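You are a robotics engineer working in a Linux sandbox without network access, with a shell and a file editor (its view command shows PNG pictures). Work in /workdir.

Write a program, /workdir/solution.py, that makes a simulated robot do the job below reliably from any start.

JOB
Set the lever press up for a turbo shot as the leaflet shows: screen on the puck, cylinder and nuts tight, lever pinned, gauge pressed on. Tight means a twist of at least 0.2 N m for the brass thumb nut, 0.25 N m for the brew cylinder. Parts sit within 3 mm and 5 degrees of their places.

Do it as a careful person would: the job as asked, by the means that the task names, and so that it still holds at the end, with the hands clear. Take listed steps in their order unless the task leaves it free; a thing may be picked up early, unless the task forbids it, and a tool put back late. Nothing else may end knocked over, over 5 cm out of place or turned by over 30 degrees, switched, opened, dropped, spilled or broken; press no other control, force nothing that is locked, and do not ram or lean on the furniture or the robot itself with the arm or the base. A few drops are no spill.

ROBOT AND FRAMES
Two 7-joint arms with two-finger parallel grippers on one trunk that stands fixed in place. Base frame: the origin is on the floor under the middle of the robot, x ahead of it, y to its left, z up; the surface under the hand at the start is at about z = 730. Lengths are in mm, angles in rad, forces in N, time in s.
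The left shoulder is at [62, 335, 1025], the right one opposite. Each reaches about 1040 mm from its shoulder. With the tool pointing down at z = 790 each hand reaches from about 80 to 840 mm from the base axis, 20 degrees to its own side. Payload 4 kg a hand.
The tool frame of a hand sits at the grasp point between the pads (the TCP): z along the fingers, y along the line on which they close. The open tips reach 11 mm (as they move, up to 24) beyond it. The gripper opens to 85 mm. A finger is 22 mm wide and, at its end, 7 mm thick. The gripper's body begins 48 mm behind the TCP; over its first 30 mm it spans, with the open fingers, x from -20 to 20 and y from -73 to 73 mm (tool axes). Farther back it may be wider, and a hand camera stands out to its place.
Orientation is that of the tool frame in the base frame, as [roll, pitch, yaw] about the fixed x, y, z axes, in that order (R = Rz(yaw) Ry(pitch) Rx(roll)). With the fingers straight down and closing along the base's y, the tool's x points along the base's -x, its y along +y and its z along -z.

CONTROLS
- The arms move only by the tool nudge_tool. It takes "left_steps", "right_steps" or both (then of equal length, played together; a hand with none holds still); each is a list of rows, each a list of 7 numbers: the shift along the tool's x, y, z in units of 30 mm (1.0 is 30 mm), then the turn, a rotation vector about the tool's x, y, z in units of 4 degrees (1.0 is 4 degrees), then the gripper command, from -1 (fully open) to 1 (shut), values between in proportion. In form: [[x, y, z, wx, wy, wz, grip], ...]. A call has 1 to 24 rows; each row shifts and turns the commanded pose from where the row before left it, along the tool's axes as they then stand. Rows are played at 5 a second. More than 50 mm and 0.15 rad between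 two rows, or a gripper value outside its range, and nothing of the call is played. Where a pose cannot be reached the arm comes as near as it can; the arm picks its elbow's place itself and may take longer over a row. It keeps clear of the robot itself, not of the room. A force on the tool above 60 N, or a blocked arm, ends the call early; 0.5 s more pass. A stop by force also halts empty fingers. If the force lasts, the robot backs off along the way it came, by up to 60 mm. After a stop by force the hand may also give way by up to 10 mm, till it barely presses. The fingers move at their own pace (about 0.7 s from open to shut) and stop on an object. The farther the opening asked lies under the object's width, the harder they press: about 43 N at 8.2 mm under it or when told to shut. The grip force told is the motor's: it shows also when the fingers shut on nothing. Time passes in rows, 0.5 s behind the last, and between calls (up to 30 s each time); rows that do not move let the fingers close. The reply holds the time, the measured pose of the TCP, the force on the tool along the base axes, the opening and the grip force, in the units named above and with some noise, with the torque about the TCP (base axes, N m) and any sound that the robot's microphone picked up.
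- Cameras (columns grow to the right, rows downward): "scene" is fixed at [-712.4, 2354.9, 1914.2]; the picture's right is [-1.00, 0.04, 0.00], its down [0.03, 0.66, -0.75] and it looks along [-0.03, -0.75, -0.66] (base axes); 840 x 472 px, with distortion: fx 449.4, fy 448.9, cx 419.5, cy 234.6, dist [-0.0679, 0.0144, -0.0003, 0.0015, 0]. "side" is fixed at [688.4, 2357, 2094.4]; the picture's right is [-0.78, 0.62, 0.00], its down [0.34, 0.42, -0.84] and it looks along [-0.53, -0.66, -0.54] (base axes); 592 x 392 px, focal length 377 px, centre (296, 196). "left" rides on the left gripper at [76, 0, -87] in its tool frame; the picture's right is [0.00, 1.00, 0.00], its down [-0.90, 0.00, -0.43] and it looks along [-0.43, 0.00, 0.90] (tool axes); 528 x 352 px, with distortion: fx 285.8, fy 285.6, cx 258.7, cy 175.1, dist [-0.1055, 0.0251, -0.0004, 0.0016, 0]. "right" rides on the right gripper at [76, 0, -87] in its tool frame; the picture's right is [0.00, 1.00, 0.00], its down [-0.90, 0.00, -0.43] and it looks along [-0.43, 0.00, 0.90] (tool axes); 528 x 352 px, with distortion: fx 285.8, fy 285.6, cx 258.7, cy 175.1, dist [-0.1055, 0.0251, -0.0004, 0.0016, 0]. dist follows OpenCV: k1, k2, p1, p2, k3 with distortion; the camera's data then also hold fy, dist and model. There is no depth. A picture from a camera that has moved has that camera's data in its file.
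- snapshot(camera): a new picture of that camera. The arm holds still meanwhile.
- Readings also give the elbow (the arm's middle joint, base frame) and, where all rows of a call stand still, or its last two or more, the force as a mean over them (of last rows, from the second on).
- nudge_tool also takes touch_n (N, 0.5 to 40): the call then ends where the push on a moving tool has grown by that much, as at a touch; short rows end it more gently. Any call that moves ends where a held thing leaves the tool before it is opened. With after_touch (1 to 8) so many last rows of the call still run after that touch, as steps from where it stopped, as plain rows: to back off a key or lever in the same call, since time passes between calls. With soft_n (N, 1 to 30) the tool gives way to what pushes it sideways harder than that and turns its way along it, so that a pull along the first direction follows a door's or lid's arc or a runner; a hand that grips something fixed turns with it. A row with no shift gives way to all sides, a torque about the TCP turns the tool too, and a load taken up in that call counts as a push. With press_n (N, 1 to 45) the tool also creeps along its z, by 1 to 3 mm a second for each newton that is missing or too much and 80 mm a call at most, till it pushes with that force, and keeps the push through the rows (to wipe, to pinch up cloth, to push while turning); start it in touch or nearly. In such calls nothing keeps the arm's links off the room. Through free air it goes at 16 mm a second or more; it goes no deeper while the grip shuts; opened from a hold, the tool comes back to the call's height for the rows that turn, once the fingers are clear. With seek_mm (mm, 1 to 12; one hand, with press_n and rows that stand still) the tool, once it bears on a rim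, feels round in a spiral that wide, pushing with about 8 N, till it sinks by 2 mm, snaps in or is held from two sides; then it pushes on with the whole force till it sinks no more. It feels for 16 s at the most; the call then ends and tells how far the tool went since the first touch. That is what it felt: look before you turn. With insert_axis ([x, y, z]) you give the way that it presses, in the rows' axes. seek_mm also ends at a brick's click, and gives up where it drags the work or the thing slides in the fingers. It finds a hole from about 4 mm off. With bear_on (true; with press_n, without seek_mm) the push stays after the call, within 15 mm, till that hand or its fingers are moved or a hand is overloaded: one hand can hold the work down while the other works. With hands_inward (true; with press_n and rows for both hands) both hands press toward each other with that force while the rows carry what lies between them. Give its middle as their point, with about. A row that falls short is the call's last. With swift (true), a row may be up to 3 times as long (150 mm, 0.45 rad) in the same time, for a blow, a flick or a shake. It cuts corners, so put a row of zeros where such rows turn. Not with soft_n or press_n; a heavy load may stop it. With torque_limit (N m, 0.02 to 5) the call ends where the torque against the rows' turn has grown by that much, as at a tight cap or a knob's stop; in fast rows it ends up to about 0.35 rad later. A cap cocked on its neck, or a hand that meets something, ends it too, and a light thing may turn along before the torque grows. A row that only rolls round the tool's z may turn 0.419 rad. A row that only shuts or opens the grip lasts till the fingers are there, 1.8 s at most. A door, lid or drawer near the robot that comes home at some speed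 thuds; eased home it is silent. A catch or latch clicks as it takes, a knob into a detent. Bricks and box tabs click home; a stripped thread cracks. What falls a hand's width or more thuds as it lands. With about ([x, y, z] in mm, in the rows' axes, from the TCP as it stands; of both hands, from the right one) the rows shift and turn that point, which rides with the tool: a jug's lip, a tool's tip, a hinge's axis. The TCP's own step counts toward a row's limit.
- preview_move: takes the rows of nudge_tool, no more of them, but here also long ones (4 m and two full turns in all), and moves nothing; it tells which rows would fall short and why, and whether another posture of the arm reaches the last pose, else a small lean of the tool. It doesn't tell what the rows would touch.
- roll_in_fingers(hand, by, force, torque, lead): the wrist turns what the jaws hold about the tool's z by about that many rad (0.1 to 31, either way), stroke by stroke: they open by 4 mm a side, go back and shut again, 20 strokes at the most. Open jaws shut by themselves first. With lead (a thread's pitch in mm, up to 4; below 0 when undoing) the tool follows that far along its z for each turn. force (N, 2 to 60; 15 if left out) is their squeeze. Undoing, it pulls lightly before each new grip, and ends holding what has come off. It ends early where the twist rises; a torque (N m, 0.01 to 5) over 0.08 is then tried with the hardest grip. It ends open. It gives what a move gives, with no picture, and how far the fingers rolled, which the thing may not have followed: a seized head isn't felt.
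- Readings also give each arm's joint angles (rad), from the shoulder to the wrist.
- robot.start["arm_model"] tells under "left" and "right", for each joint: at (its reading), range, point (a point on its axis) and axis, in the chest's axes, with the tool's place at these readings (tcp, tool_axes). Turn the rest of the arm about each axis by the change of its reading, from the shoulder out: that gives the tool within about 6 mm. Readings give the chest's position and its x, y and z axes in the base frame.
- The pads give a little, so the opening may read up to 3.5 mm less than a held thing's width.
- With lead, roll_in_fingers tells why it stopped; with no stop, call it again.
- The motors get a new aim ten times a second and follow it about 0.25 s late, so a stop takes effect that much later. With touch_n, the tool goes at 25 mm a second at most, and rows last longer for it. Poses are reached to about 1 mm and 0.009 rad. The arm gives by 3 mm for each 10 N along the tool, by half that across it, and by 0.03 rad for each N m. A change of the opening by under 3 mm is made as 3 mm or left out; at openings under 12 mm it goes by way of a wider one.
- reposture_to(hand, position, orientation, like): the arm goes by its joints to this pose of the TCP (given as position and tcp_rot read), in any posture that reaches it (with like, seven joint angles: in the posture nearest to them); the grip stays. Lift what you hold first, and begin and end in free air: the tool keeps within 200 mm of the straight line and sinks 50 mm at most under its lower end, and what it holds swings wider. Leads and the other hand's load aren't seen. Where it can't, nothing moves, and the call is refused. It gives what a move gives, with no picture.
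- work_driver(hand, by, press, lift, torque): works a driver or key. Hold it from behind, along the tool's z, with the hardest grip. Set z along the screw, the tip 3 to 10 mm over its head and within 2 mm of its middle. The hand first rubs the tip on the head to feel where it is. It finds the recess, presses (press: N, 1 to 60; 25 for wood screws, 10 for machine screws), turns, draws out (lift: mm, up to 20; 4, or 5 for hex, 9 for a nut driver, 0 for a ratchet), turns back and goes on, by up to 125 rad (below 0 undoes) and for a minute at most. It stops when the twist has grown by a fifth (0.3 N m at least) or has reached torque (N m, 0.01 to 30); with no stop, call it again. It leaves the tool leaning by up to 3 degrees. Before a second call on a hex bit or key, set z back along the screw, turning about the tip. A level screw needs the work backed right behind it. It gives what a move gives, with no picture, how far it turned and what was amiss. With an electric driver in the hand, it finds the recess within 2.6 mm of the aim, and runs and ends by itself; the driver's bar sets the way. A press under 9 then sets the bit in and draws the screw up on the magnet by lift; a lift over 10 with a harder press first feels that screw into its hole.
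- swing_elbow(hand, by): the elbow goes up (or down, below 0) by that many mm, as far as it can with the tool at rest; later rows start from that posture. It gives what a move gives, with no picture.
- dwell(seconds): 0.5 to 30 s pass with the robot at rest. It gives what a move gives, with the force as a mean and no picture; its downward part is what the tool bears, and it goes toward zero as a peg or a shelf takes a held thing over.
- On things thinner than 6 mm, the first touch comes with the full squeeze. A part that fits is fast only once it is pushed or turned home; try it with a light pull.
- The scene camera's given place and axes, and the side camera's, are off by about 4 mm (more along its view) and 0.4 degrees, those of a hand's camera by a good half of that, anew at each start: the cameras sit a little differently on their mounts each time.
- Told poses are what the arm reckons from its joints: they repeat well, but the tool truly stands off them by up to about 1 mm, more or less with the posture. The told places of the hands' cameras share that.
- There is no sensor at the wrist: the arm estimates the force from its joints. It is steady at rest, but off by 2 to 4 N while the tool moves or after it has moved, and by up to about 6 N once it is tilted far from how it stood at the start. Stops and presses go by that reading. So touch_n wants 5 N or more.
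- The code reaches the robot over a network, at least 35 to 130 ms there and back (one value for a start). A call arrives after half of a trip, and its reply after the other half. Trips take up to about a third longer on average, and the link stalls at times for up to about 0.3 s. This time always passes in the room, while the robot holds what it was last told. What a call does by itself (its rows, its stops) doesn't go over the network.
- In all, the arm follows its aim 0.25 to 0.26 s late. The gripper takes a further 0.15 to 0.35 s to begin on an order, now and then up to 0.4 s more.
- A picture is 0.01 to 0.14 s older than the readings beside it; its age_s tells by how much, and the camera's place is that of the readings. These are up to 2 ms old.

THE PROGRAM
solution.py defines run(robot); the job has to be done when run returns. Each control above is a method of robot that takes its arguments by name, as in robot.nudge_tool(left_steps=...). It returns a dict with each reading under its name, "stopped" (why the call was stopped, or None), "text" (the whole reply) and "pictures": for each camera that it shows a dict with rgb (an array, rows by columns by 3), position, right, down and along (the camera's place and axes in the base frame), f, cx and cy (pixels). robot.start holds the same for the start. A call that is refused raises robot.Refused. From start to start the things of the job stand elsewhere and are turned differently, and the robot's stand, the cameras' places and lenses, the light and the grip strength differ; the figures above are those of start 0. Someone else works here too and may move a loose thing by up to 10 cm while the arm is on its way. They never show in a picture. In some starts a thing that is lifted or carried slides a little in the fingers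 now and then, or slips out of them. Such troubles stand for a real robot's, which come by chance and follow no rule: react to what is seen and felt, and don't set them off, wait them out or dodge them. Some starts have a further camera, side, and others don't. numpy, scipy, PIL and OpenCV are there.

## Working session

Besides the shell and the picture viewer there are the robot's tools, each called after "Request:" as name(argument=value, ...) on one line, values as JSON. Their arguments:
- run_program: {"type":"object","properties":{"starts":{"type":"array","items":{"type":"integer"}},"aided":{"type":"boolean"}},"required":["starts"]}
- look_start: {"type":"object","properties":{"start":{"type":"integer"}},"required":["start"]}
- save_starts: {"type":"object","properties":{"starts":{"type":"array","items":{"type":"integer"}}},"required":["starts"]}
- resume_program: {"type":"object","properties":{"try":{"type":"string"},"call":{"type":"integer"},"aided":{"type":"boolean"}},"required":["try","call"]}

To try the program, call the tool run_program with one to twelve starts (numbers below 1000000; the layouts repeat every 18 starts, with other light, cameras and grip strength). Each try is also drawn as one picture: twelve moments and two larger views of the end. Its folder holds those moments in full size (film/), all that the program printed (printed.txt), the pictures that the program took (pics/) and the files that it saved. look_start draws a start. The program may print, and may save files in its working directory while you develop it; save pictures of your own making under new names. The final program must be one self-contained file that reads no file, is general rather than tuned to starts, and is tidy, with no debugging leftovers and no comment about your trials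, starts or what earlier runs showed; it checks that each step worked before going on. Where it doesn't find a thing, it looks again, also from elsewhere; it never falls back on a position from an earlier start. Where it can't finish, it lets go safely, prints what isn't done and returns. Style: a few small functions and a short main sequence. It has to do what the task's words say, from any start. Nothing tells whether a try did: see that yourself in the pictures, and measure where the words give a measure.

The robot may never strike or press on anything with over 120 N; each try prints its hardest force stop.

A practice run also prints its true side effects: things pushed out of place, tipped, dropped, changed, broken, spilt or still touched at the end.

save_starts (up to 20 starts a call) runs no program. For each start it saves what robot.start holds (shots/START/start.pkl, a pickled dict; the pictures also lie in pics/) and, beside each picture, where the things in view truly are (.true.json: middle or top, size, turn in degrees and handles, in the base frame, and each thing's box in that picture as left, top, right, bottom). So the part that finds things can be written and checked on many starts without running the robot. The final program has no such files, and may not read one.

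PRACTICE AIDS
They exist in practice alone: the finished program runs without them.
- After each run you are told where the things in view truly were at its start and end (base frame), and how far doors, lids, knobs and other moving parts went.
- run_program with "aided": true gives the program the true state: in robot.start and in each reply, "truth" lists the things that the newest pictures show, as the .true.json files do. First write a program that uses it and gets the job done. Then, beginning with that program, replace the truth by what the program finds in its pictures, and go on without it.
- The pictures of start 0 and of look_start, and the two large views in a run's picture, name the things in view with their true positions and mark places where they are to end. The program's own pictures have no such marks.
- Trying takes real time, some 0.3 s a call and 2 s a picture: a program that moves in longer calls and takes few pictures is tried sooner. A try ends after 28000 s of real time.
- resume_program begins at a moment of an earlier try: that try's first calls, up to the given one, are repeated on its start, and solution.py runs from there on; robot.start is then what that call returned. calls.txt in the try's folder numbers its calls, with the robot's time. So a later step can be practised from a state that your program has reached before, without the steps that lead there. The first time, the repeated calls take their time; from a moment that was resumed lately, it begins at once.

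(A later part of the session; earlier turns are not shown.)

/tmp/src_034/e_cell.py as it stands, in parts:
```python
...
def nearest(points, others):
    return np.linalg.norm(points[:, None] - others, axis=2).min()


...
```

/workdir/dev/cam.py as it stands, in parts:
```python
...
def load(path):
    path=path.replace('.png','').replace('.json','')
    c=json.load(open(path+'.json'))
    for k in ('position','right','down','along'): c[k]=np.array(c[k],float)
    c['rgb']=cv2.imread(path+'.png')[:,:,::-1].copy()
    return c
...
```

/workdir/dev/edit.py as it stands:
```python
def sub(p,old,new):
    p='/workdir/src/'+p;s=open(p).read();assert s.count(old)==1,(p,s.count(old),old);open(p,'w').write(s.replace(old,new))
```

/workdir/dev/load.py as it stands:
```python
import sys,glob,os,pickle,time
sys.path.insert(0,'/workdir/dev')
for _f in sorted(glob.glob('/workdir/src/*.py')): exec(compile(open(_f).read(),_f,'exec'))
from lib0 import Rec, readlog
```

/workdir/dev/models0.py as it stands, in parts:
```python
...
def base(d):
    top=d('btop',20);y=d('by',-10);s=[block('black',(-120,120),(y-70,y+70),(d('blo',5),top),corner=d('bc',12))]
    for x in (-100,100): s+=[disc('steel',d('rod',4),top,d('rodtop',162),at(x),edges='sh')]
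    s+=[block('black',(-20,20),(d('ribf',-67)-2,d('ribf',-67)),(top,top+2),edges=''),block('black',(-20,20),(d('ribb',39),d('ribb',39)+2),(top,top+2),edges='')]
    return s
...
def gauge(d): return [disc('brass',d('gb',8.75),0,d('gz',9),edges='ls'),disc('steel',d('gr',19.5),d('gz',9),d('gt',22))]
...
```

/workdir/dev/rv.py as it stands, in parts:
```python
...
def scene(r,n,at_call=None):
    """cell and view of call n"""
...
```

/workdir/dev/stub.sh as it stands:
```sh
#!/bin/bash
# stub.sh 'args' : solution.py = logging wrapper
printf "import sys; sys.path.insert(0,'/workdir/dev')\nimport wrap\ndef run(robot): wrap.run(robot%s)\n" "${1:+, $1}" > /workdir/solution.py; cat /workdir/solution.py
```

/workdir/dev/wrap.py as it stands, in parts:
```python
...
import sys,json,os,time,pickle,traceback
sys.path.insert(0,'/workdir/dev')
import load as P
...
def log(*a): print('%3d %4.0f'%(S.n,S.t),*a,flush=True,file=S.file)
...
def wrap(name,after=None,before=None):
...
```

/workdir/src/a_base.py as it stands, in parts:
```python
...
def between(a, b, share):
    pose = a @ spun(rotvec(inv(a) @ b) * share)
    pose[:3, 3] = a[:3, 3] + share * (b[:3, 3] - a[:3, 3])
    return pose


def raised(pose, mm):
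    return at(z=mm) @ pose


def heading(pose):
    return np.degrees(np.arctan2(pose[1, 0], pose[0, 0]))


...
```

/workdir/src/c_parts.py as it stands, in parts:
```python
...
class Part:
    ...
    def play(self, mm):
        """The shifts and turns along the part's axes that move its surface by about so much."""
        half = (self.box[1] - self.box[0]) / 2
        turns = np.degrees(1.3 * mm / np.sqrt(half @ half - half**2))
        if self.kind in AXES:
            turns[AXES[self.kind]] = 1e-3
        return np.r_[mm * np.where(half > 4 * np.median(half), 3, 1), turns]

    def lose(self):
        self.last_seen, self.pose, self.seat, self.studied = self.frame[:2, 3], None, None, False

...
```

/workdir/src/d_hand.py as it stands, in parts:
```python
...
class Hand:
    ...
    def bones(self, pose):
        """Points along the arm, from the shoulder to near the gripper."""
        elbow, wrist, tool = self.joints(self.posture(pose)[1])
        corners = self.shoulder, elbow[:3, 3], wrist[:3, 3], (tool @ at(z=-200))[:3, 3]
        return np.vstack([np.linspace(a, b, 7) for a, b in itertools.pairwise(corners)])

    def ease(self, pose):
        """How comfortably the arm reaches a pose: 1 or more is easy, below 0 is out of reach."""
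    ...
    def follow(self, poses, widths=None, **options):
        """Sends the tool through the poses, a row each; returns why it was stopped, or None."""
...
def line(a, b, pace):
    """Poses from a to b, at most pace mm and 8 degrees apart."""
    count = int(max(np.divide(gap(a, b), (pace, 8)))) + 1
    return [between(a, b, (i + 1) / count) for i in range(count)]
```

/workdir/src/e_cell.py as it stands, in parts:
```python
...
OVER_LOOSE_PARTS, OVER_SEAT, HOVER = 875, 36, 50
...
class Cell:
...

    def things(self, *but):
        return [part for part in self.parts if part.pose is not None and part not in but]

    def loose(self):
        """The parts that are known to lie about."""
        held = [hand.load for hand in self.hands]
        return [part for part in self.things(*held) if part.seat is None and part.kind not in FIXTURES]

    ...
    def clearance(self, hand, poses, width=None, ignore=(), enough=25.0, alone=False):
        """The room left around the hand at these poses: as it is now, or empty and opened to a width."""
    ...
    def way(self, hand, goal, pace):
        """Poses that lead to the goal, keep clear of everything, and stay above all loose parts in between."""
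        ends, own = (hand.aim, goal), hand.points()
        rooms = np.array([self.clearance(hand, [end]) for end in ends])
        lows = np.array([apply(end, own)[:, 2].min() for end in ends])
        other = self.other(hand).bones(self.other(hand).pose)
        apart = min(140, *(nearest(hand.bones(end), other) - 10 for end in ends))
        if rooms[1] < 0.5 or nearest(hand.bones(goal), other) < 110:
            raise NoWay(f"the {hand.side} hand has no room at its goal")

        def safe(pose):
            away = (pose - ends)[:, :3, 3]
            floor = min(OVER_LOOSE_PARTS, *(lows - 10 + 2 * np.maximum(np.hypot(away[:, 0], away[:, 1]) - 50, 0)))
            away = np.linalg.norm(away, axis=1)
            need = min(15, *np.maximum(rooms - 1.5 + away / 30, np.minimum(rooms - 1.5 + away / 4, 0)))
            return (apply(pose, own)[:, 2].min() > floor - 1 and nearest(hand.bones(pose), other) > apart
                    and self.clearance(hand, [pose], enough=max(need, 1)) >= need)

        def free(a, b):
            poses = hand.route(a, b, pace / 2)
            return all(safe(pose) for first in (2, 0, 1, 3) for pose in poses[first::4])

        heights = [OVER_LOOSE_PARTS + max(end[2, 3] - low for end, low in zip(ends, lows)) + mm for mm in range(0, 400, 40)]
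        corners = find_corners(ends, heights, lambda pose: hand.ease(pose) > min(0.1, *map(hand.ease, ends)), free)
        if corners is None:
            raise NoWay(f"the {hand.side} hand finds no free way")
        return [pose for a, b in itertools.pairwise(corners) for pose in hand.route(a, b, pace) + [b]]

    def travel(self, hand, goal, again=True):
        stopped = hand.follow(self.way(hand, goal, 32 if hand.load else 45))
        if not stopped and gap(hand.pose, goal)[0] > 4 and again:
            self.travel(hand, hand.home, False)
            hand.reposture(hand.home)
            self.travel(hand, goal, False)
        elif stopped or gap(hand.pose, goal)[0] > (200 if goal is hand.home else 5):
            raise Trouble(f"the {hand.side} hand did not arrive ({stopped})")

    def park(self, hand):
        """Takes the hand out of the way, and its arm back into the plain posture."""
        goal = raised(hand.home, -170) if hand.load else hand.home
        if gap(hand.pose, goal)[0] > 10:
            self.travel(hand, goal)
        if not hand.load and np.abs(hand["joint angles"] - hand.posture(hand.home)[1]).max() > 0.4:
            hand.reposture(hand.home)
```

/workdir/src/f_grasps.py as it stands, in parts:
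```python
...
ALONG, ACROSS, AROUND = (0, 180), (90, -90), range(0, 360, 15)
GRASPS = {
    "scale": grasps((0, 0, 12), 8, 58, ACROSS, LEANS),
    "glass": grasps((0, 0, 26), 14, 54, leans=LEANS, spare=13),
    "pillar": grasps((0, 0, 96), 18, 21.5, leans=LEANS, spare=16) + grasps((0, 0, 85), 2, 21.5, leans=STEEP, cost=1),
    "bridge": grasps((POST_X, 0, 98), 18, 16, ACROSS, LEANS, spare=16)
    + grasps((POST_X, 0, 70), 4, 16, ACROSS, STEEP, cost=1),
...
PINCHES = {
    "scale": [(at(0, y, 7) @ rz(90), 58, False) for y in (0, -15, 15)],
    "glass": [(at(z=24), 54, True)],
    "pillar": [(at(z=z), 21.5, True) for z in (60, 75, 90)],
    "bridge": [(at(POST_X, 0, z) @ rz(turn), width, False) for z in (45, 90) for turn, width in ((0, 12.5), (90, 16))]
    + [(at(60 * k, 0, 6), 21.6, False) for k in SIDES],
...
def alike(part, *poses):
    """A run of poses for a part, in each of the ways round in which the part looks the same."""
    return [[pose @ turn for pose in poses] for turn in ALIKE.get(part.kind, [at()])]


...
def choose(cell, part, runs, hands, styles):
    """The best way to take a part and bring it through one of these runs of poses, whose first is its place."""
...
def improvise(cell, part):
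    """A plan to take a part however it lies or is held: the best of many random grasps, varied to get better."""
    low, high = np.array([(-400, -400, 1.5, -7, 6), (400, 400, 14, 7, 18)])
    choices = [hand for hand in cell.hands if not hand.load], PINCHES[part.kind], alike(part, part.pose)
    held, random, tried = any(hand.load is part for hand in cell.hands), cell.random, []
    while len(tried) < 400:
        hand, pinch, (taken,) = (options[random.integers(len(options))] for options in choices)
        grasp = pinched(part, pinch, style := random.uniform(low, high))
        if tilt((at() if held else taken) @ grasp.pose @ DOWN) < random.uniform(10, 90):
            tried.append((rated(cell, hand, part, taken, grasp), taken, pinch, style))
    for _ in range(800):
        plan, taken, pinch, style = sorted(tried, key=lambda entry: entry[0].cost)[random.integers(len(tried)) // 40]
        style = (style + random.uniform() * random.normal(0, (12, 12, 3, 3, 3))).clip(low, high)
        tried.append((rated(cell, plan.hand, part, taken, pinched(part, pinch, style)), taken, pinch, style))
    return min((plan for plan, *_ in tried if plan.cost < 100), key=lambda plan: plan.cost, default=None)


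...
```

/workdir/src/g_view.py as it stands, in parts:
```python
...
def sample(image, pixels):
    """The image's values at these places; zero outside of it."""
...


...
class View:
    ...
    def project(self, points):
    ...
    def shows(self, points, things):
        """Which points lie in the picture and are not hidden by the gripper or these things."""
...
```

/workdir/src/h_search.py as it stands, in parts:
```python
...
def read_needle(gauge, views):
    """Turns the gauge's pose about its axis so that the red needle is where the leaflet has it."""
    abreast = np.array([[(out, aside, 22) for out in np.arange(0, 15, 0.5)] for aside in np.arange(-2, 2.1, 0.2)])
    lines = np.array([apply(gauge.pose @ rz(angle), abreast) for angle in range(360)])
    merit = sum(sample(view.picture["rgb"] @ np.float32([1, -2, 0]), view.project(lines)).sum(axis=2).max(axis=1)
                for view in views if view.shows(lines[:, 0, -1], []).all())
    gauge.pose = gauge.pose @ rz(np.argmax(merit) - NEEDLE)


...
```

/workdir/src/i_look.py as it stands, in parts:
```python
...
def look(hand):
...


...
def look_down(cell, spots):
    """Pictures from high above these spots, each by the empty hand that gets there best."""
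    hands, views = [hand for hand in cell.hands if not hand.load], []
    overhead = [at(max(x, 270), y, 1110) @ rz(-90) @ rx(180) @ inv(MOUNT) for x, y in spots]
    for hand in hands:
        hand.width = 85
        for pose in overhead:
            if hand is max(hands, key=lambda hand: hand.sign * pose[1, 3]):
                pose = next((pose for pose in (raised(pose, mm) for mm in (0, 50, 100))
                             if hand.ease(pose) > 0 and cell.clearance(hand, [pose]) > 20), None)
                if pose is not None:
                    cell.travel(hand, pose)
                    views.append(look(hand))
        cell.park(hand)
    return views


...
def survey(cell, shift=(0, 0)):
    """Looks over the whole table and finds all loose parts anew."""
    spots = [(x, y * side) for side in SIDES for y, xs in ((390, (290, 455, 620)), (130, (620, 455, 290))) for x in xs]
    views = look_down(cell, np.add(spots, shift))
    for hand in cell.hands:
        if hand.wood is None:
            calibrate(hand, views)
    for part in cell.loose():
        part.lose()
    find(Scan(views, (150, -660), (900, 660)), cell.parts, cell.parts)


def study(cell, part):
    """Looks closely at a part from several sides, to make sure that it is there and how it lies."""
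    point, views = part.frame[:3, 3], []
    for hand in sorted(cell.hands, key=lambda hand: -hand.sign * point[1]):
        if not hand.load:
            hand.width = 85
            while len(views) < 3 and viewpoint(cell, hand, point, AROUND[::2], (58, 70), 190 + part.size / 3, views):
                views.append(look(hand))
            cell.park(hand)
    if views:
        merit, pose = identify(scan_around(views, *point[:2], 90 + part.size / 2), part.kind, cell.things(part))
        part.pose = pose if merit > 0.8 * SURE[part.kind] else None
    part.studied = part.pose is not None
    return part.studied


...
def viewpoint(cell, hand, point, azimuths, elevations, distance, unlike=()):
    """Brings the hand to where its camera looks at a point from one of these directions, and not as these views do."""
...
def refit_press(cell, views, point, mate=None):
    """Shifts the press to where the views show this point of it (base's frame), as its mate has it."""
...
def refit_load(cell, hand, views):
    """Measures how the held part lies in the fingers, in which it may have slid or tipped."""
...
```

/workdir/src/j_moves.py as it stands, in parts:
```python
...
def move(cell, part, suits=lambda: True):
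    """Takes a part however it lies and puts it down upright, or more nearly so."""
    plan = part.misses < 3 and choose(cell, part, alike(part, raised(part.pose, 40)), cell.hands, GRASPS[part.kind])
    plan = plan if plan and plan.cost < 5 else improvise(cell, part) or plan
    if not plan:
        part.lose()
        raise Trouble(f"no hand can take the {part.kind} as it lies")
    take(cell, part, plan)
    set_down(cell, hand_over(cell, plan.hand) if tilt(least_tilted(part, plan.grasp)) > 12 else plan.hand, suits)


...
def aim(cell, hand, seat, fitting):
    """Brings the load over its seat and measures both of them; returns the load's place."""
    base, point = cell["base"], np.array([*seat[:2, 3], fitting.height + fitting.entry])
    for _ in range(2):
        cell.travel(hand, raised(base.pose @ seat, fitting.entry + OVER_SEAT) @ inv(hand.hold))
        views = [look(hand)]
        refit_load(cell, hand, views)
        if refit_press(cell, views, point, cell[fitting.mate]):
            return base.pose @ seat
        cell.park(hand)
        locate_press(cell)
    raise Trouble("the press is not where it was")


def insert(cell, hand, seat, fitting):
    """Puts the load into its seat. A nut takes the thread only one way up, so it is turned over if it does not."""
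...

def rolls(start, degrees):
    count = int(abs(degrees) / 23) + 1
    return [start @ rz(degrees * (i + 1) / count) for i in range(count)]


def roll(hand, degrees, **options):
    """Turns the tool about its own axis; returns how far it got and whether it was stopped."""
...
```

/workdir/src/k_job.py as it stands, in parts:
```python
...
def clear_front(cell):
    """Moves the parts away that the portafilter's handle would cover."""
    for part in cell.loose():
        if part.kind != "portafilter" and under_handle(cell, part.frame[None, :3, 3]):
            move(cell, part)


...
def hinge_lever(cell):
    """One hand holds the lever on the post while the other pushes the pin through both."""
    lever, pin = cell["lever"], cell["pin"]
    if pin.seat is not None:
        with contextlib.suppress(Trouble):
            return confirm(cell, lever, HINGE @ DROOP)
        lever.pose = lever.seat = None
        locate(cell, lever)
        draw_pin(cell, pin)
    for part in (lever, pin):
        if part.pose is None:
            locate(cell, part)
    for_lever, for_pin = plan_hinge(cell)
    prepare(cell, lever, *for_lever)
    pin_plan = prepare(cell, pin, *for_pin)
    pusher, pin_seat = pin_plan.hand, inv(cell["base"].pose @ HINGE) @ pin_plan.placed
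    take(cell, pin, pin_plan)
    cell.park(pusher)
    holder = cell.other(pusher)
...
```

```bash
cd /workdir; cat > /tmp/e.py <<'E'
import sys; sys.path.insert(0,'/workdir/dev')
from edit import sub
sub('h_search.py','''    merit = sum(sample(view.picture["rgb"] @ np.float32([1, -2, 0]), view.project(lines)).sum(axis=2).max(axis=1)
                for view in views if view.shows(lines[:, 0, -1], []).all())
    gauge.pose = gauge.pose @ rz(np.argmax(merit) - NEEDLE)
''','''    red, dark = np.zeros((2, 360))
    for view in views:
        if view.shows(lines[:, 0, -1], []).all():
            colours = sample(view.picture["rgb"], view.project(lines)).mean(axis=2)
            red += (colours @ [1, -1, 0]).max(axis=1)
            dark += (colours @ [1, -1.5, 0]).max(axis=1)
    gauge.pose = gauge.pose @ rz(max(red.argmax() + np.arange(-8, 9), key=lambda angle: dark[angle % 360]) - NEEDLE)
''')
sub('j_moves.py','''        cell.travel(hand, raised(base.pose @ seat, fitting.entry + OVER_SEAT) @ inv(hand.hold))
        views = [look(hand)]
        refit_load(cell, hand, views)
        if refit_press(cell, views, point, cell[fitting.mate]):
            return base.pose @ seat
''','''        over = raised(base.pose @ seat, fitting.entry + OVER_SEAT)
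        cell.travel(hand, over @ inv(hand.hold))
        views = [look(hand)]
        refit_load(cell, hand, views)
        if refit_press(cell, views, point, cell[fitting.mate]):
            if gap(hand.load.pose, over)[1] > 20:
                cell.travel(hand, over @ inv(hand.hold))
            return base.pose @ seat
''')
sub('e_cell.py','''        if not stopped and gap(hand.pose, goal)[0] > 4 and again:
''','''        if not stopped and gap(hand.pose, goal)[0] > 4 and again:
            twist = np.degrees(hand["joint angles"][6])
            unwinding = rolls(hand.pose, -hand.sign * twist / 2)
            if abs(twist) > 165 and self.clearance(hand, unwinding) > 0:
                hand.follow(unwinding)
''')
sub('j_moves.py','''def rolls(start, degrees):
    count = int(abs(degrees) / 23) + 1
    return [start @ rz(degrees * (i + 1) / count) for i in range(count)]


''','')
sub('d_hand.py','''    return [between(a, b, (i + 1) / count) for i in range(count)]
''','''    return [between(a, b, (i + 1) / count) for i in range(count)]


def rolls(start, degrees):
    """Poses that turn the tool about its own axis."""
    count = int(abs(degrees) / 23) + 1
    return [start @ rz(degrees * (i + 1) / count) for i in range(count)]
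''')
E
python3 /tmp/e.py
cat > /tmp/g.py <<'E'
import sys,re; sys.path.insert(0,'/workdir/dev')
from rv import *
import load
E=[]
for d in sorted(glob.glob('/workdir/runs/04[2347]_start*/log.txt')):
    r=d.split('/')[3];t=open(d).read()
    if '===== 18' not in t: continue
    t=t[t.index('===== 18'):];k=0
    for l in t.split('\n'):
        if (' load ' in l or 'examine gauge' in l or 'misfit gauge' in l) and k<8:
            k+=1;n=int(l.split()[0]);c,v=scene(r,n);p=c['gauge']
            if 'load' in l:
                if v.hand.load is not p: continue
                refit_load(c,v.hand,[v])
            else: fit([p],[v],p.frame,p.play(1.5),c.things(p));read_needle(p,[v])
            x=[x for x in (v.truth or []) if 'gauge' in x['name']]
            if x: E.append((heading(p.pose)-x[0]['yaw']+180)%360-180)
E=np.array(E);np.set_printoptions(precision=1,suppress=True);print(len(E),E.mean(0),E.std(0),np.abs(E).max(0))
E
ulimit -v 3000000; timeout 500 python3 /tmp/g.py; cat > solution.py <<'E'
import sys; sys.path.insert(0,'/workdir/dev')
import wrap
def run(robot):
    P=wrap.P;P.STEPS[18]=("x",P.recover)
    wrap.run(robot, resume=("047_start75",19))
E
ls runs/047_start75; head -3 runs/047_start75/calls.txt;  tail -50 runs/047_start75/calls.txt | head -5
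```

```text
48 0.09116253964481598 0.7961350894798279 2.4953273704785204
calls.txt
film
film.png
log.pkl
log.txt
pics
printed.txt
solution.py
states.pkl
step17.pkl
step18.pkl
step19.pkl
1 9.8 s reposture_to
2 15.9 s reposture_to
3 18.0 s nudge_tool
456 1058.2 s nudge_tool
457 1059.6 s nudge_tool
458 1061.0 s nudge_tool
459 1061.8 s nudge_tool
460 1062.7 s nudge_tool
```

```bash
cd /workdir; cat > solution.py <<'E'
import sys; sys.path.insert(0,'/workdir/dev')
import wrap
def run(robot):
    wrap.run(robot, resume=("047_start75",19))
E
```

```text
(no output)
```

Request:
resume_program(try="047_start75", call=460, aided=true)

```text
start 75: the program ran to its end; ended at 1071 s after 5 calls; force stops 0; side effects: none; picture: runs/048_start75/film.png
truly, at the start (base frame, mm): press base middle [462.0, -79.0, 822.0], turned -91.0 degrees; slim scale middle [303.0, 53.0, 747.0], turned -15.0 degrees; shot glass middle [328.0, 241.0, 771.0], turned 13.0 degrees; walnut pillar middle [569.0, 295.0, 795.0], turned -91.0 degrees; walnut pillar middle [569.0, 233.0, 795.0], turned -91.0 degrees; red press bridge middle [440.0, 212.0, 801.0], turned 83.0 degrees; press portafilter middle [386.0, -253.0, 762.0], turned -91.0 degrees; tamped basket middle [342.0, -348.0, 752.0], turned -91.0 degrees; small puck screen middle [341.0, -440.0, 753.0], turned -91.0 degrees; press piston middle [467.0, -451.0, 783.0], turned 105.0 degrees; press lever middle [641.0, -312.0, 742.0], turned -76.0 degrees; brass thumb nut middle [541.0, 145.0, 747.0], turned 44.0 degrees; brass thumb nut middle [572.0, 67.0, 747.0], turned 118.0 degrees; brew cylinder middle [464.0, -353.0, 768.0], turned -99.0 degrees; pressure gauge middle [528.0, -490.0, 751.0], turned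 -4.0 degrees; press leaflet middle [755.0, 154.0, 863.0], turned -83.0 degrees
truly, at the end (base frame, mm): press base middle [462.0, -79.0, 822.0], turned -91.0 degrees; slim scale middle [459.0, -80.0, 771.0], turned -91.0 degrees; shot glass middle [469.0, -80.0, 810.0], turned -18.0 degrees; walnut pillar middle [468.0, -179.0, 819.0], turned -137.0 degrees; walnut pillar middle [471.0, 20.0, 819.0], turned -77.0 degrees; red press bridge middle [470.0, -80.0, 931.0], turned -91.0 degrees; press portafilter middle [416.0, -78.0, 886.0], turned -92.0 degrees; press piston middle [470.0, -80.0, 956.0], turned 149.0 degrees; press lever middle [469.0, -125.0, 979.0], turned -92.0 degrees; brass thumb nut middle [469.0, -179.0, 893.0], turned -3.0 degrees; brass thumb nut middle [472.0, 21.0, 893.0], turned 117.0 degrees; brew cylinder middle [470.0, -80.0, 929.0], turned -64.0 degrees; pressure gauge middle [470.0, -80.0, 1003.0], turned 109.0 degrees; red towel middle [395.0, 500.0, 749.0], its own corners [[416.0, 523.0, 731.0], [459.0, 400.0, 732.0], [418.0, 393.0, 731.0], [295.0, 560.0, 731.0]], 32% lying open; cream tray middle [660.0, 520.0, 745.0], turned 0.0 degrees
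```

```bash
cd /workdir; cut -c1-150 runs/048_start75/log.txt; bash dev/stub.sh
```

```text
  0    0 ===== 19 recover pics 0 cpu 1
  1 1064    SHORT ['right hand out of reach, approached as far as the arm can: row 1 (row 1: joint 6, 7 at its end (1 is at the shoulder); short by 17
import sys; sys.path.insert(0,'/workdir/dev')
import wrap
def run(robot): wrap.run(robot)
```

```bash
cd /workdir; cat > /tmp/e.py <<'E'
import sys; sys.path.insert(0,'/workdir/dev')
from edit import sub
sub('e_cell.py','''    def things(self, *but):''','''    def empty_hands(self):
        return [hand for hand in self.hands if not hand.load]

    def things(self, *but):''')
sub('e_cell.py','''        if rooms[1] < 0.5 or nearest(hand.bones(goal), other) < 110:
''','''        if rooms[1] < 0.5 or nearest(hand.bones(goal), other) < 110 or hand.ease(goal) < -0.3:
''')
sub('f_grasps.py','''    choices = [hand for hand in cell.hands if not hand.load], PINCHES''','''    choices = cell.empty_hands(), PINCHES''')
sub('i_look.py','''    hands, views = [hand for hand in cell.hands if not hand.load], []''','''    hands, views = cell.empty_hands(), []''')
sub('i_look.py','''    for hand in sorted(cell.hands, key=lambda hand: -hand.sign * point[1]):
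        if not hand.load:
            hand.width = 85
            while len(views) < 3 and viewpoint(cell, hand, point, AROUND[::2], (58, 70), 190 + part.size / 3, views):
                views.append(look(hand))
            cell.park(hand)
''','''    for hand in sorted(cell.empty_hands(), key=lambda hand: -hand.sign * point[1]):
        hand.width = 85
        while len(views) < 3 and viewpoint(cell, hand, point, AROUND[::2], (58, 70), 190 + part.size / 3, views):
            views.append(look(hand))
        cell.park(hand)
''')
sub('i_look.py','''    """Looks over the whole table and finds all loose parts anew."""''','''    """Looks over the whole table and finds the loose parts anew, but for those that are known for certain."""''')
sub('i_look.py','''    for part in cell.loose():
        part.lose()
''','''    for part in cell.loose():
        if not part.studied:
            part.lose()
''')
sub('j_moves.py','''    plan = part.misses < 3 and choose(cell, part, alike(part, raised(part.pose, 40)), cell.hands, GRASPS[part.kind])
''','''    lifted = alike(part, raised(part.pose, 40))
    plan = part.misses < 3 and choose(cell, part, lifted, cell.empty_hands(), GRASPS[part.kind])
''')
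sub('k_job.py','''    for part in (lever, pin):
        if part.pose is None:''','''    for part in (lever, pin, lever):
        if part.pose is None:''')
E
python3 /tmp/e.py; cat dev/dry2.py | head -60; cat dev/par.sh
```

```text
"""python3 dev/dry2.py starts... : plays the program on a perfect robot with vision stubbed, to find planning errors"""
import sys,os; sys.path.insert(0,'/workdir/dev')
import wrap
from wrap import P,np,pickle,at,S
from scipy.spatial.transform import Rotation
class Dry:
    Refused=KeyError
    def __init__(s,start): s.start=start; s.r=dict(start); s.r.update(stopped=None,text=''); s.r.pop('pictures'); s.r.pop('truth',0); s.turn=0
    def set(s,h,T): s.r[h+'_position']=T[:3,3].tolist();s.r[h+'_tcp_rot']=Rotation.from_matrix(T[:3,:3]).as_euler('xyz').tolist()
    def nudge_tool(s,**k):
        r=s.r=dict(s.r);r['stopped']=None;r.pop('heard',0)
        for h in('left','right'):
            if h+'_steps' not in k: continue
            T=at(*r[h+'_position']);T[:3,:3]=Rotation.from_euler('xyz',r[h+'_tcp_rot']).as_matrix();rows=k[h+'_steps']
            for w in rows:
                w=np.array(w);pure=np.abs(w[:5]).max()<1e-9
                assert np.linalg.norm(w[:3])*30<=50 and np.radians(np.linalg.norm(w[3:6])*4)<=(.419 if pure else .15),w
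                M=P.spun(np.radians(w[3:6]*4));M[:3,3]=w[:3]*30;T=T@M
            hand=S.cell and S.cell.hands[h=='right']
            if k.get('touch_n')==6 and hand.load and s.floor is not None and (over:=((T@hand.hold)[:3,3]-s.floor[0])@s.floor[1])>0: T=at(*-over*s.floor[1])@T;r['stopped']='as much as was asked'
            if 'insert_axis' in k and abs(T[2,:3]@k['insert_axis'])<.3: T=T@at(*np.array(k['insert_axis'])*24)
            s.set(h,T);r[h+'_opening']=max((1-w[6])*42.5,s.w[h] if w[6]>.99 else 0);r['t']+=.5+.2*len(rows)
            if 'torque_limit' in k:
                s.turn+=1
                if s.turn%2==0: r['stopped']='torque grew'
            r[h+'_ft_torque']=[0,0,.6*(w[6]>.99 and len(rows)==1)*1.5]
            if 'press_n' in k: r['heard']='snap'
        return r
    def reposture_to(s,hand,position,orientation,like):
        s.r=dict(s.r);s.r[hand+'_position']=position;s.r[hand+'_tcp_rot']=orientation;s.r[hand+'_joint angles']=like;return s.r
    def dwell(s,**k): return s.r
class NoRec:
    def __init__(s,r): s._r=r;s.start=r.start;s.Refused=r.Refused
wrap.Rec.__init__=NoRec.__init__;wrap.Rec.__getattr__=lambda s,n:getattr(s._r,n)
def stub(n):
    def find(scan,parts,things):
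        F=pickle.load(open(f'/tmp/found{n}.pkl','rb'))
        for p,(k,pose) in zip(S.cell.parts,F):
            if p.pose is None: p.pose=pose
    P.find=find;P.Scan=lambda *a:None;P.calibrate=lambda *a:None
    def look(h): S.pic+=1
    P.look=look;P.settle=lambda *a:setattr(S,'merit',1) or 1;P.read_needle=P.refit_load=P.refit_lever=lambda *a:None;P.refit_press=lambda *a:True;P.hinge_offset=lambda c,v:(c['base'].pose@P.HINGE,at());P.misfit=lambda c,p,v:(1,0,0,p.pose)
take,tighten,descend=P.take,P.tighten,P.advance
def take2(cell,part,plan): D.w[plan.hand.side]=plan.grasp.width;return take(cell,part,plan)
def tighten2(cell,part,th): D.w=dict(left=th.grasp.width,right=th.grasp.width);return tighten(cell,part,th)
def descend2(hand,place,entry,way=P.DOWNWARD,*a): D.floor=(place[:3,3],way);return descend(hand,place,entry,way,*a)
P.take,P.tighten,P.advance=take2,tighten2,descend2
way0=P.Cell.way
def way(cell,hand,goal,pace):
    t=P.time.process_time()
    try:
        r=way0(cell,hand,goal,pace);t=P.time.process_time()-t;S.wt=getattr(S,'wt',0)+t
        if t>1.5 or len(r)>70: print('   way %.1fs %d rows'%(t,len(r)),hand.aim[:3,3].round(),goal[:3,3].round())
        return r
    except P.NoWay as e:
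        import traceback,collections
        why=collections.Counter()
        rooms=[cell.clearance(hand,[p]) for p in (hand.aim,goal)]
        print('   NOWAY in',[f.name for f in traceback.extract_stack()[-6:-1]],hand.side,hand.load and hand.load.kind,'rooms',np.round(rooms,1))
        for p in(hand.aim,goal): print('     ',p[:3,3].round(),'z',p[:3,2].round(2),'x',p[:3,0].round(2),'ease %.2f'%hand.ease(p),hand.posture(p)[0].round(),hand.posture(p)[1].round(2))
#!/bin/bash
# par.sh script args... : splits the args over two processes
export OPENBLAS_NUM_THREADS=1; ulimit -v 1900000; s=$1; shift; a=("$@"); n=$(( (${#a[@]}+1)/2 ))
timeout 570 python3 $s "${a[@]:0:$n}" > /tmp/o1 2>&1 &
timeout 570 python3 $s "${a[@]:$n}" > /tmp/o2 2>&1; wait; cat /tmp/o1 /tmp/o2
```

```bash
cd /workdir; sed -i 's/def descend2(hand,place,entry,way=P.DOWNWARD,\*a): D.floor=(place\[:3,3\],way);return descend(hand,place,entry,way,\*a)/def descend2(hand,place,entry,way=P.DOWNWARD,*a,**k): D.floor=(place[:3,3],way);return descend(hand,place,entry,way,*a,**k)/' dev/dry2.py; sed -n 60,90p dev/dry2.py | cut -c1-200; ls /tmp/found*.pkl | tr '\n' ' '; STOP=1 bash dev/par.sh dev/dry2.py 0 2 3 4 5 6 7 8 9 10 11 12 13 14 15 16 71 1 2>&1 | cut -c1-170 | tail -70
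```

```text
        for p in(hand.aim,goal): print('     ',p[:3,3].round(),'z',p[:3,2].round(2),'x',p[:3,0].round(2),'ease %.2f'%hand.ease(p),hand.posture(p)[0].round(),hand.posture(p)[1].round(2))
        pickle.dump((wrap.state(cell),dict(hand.reading),[h.reading for h in cell.hands],hand.side,goal),open(f'/tmp/noway{S.start}.pkl','wb'))
        if os.environ.get('STOP'): raise SystemError
        raise
P.Cell.way=way
os.makedirs('/tmp/dry',exist_ok=True);os.chdir('/tmp/dry')
full=os.environ.get('V');log0=wrap.log
wrap.log=lambda *a: log0(*a) if full or a[0] in('plan','set down','hinge','improvise') else None
for n in map(int,sys.argv[1:]):
    print('#### start',n);S.n=S.pic=S.step=0;S.cell=None;S.start=n;stub(n);D=Dry(pickle.load(open(f'/workdir/shots/{n}/start.pkl','rb')));D.w={};D.floor=None
    with P.contextlib.suppress(SystemError): wrap.run(D)
    print('calls',S.n,'t',round(S.t),'pics',S.pic,'way cpu %.0f'%S.wt);S.wt=0
/tmp/found0.pkl /tmp/found1.pkl /tmp/found10.pkl /tmp/found11.pkl /tmp/found12.pkl /tmp/found13.pkl /tmp/found14.pkl /tmp/found15.pkl /tmp/found16.pkl /tmp/found2.pkl /tmp/found3.pkl /tmp/found4.pkl /tmp/found5.pkl /tmp/found6.pkl /tmp/found7.pkl /tmp/found71.pkl /tmp/found8.pkl /tmp/found9.pkl 387  697 set down lever [ 480. -240.  751.] cpu 1
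387  697 plan lever left cost 2.90 lean 15 cpu 1.4
387  697 plan pin right cost 4.10 lean 60 cpu 0.1
396  721 plan lever left cost 2.90 lean 15 cpu 0.0
423  788 plan gauge right cost 0.17 lean 0 cpu 0.1
calls 441 t 821 pics 81 way cpu 14
#### start 16
 16   25 plan scale right cost 0.35 lean 0 cpu 0.0
 29   55 plan glass left cost 0.02 lean 0 cpu 0.0
 41   81 plan pillar left cost 0.13 lean 0 cpu 0.1
 54  112 plan pillar left cost 1.01 lean 15 cpu 0.2
 67  145 plan bridge left cost 0.67 lean 15 cpu 0.0
 79  171 plan nut left cost 1.89 lean 0 cpu 0.3
219  373 set down nut [469.  79. 747.] cpu 1
219  373 plan nut right cost 1.52 lean 0 cpu 1.3
292  504 plan portafilter right cost 0.15 lean 0 cpu 0.0
304  529 plan basket right cost 0.38 lean 8 cpu 0.2
316  555 plan screen right cost 1.07 lean 8 cpu 0.3
328  580 plan cylinder right cost 0.37 lean 8 cpu 0.2
365  644 plan piston right cost 1.95 lean 30 cpu 0.2
377  672 hinge lever right [95. -0. 17.] 1.0 pin cost 0.0 lean 60 room 66 cpu 1.5
377  672 plan lever right cost 2.79 lean 15 cpu 0.0
377  672 plan pin left cost 4.48 lean 60 cpu 0.1
385  694 plan lever right cost 2.79 lean 15 cpu 0.0
   way 3.0s 41 rows [ 548.  102. 1005.] [540.  72. 989.]
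411  762 plan gauge right cost 1.54 lean 15 cpu 0.4
calls 429 t 797 pics 81 way cpu 12
#### start 71
 16   25 plan scale right cost 0.11 lean 0 cpu 0.0
 28   51 plan glass right cost 0.02 lean 0 cpu 0.1
 40   79 plan pillar left cost 0.02 lean 0 cpu 0.0
 53  110 plan pillar left cost 0.63 lean 15 cpu 0.2
 66  143 plan bridge left cost 0.15 lean 0 cpu 0.0
 78  169 plan nut right cost 0.83 lean 0 cpu 0.2
205  341 plan nut right cost 0.58 lean 0 cpu 0.2
278  473 plan portafilter right cost 0.21 lean 0 cpu 0.0
290  498 plan basket right cost 0.38 lean 8 cpu 0.2
302  523 plan screen right cost 1.07 lean 8 cpu 0.4
314  546 plan cylinder right cost 0.04 lean 0 cpu 0.0
351  609 plan piston right cost 0.03 lean 0 cpu 0.0
363  636 hinge lever right [100.  -0.  17.] 0.9 pin cost 0.3 lean 30 room 56 cpu 1.5
363  636 plan lever right cost 1.78 lean 30 cpu 0.0
363  636 improvise pin tilt 0 ('right', np.float64(1.8), 42, 'lean 0->0') cpu 7
376  669 set down pin [435.  72. 746.] cpu 1
376  669 plan pin left cost 3.46 lean 30 cpu 8.2
384  688 plan lever right cost 1.78 lean 30 cpu 0.0
407  738 plan gauge right cost 1.96 lean 15 cpu 0.4
calls 426 t 778 pics 81 way cpu 10
#### start 1
 16   25 plan scale left cost 0.23 lean 0 cpu 0.0
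 28   51 plan glass right cost 0.03 lean 0 cpu 0.1
 40   79 plan pillar left cost 0.12 lean 0 cpu 0.0
 53  109 plan pillar left cost 0.02 lean 0 cpu 0.0
 66  142 plan bridge left cost 0.09 lean 0 cpu 0.0
 78  168 plan nut right cost 1.54 lean 0 cpu 0.3
205  344 plan nut left cost 2.01 lean 0 cpu 0.2
291  508 set down pin [329.  81. 748.] cpu 0
291  508 plan portafilter right cost 0.19 lean 0 cpu 0.0
303  534 plan basket right cost 0.02 lean 0 cpu 0.1
315  559 plan screen right cost 0.81 lean 0 cpu 0.4
327  583 plan cylinder right cost 0.03 lean 0 cpu 0.0
364  646 plan piston right cost 0.23 lean 0 cpu 0.0
376  673 hinge lever right [100.  -0.  17.] 0.9 pin cost 0.3 lean 30 room 56 cpu 1.9
376  673 plan lever right cost 1.69 lean 30 cpu 0.0
376  673 improvise pin tilt 0 ('right', np.float64(1.8), 42, 'lean 0->0') cpu 7
388  698 set down pin [329.  81. 748.] cpu 1
388  698 plan pin left cost 3.15 lean 30 cpu 7.9
395  716 plan lever right cost 1.69 lean 30 cpu 0.0
419  768 plan gauge right cost 0.75 lean 0 cpu 0.1
calls 437 t 805 pics 84 way cpu 12
```

```bash
cd /workdir; cat /tmp/o1 /tmp/o2 | grep -E "####|Trouble|NOWAY|Not done|Error|calls" | cut -c1-160 | paste -sd' ' | sed 's/####/\n/g' | cut -c1-300
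```

```text
 start 0 calls 415 t 764 pics 77 way cpu 12 
 start 2 calls 415 t 745 pics 78 way cpu 9 
 start 3 calls 438 t 799 pics 84 way cpu 12 
 start 4 calls 431 t 802 pics 81 way cpu 15 
 start 5 calls 451 t 827 pics 86 way cpu 11 
 start 6 calls 426 t 774 pics 81 way cpu 10 
 start 7 calls 440 t 807 pics 84 way cpu 10 
 start 8 calls 413 t 748 pics 78 way cpu 11 
 start 9 calls 439 t 807 pics 84 way cpu 9 
 start 10 calls 417 t 768 pics 78 way cpu 10 
 start 11 calls 430 t 785 pics 81 way cpu 12 
 start 12 calls 425 t 777 pics 80 way cpu 13 
 start 13 calls 427 t 792 pics 81 way cpu 14 
 start 14 calls 438 t 799 pics 84 way cpu 9 
 start 15 calls 441 t 821 pics 81 way cpu 14 
 start 16 calls 429 t 797 pics 81 way cpu 12 
 start 71 calls 426 t 778 pics 81 way cpu 10 
 start 1 calls 437 t 805 pics 84 way cpu 12
```

```bash
cd /workdir; bash dev/stub.sh
```

```text
import sys; sys.path.insert(0,'/workdir/dev')
import wrap
def run(robot): wrap.run(robot)
```

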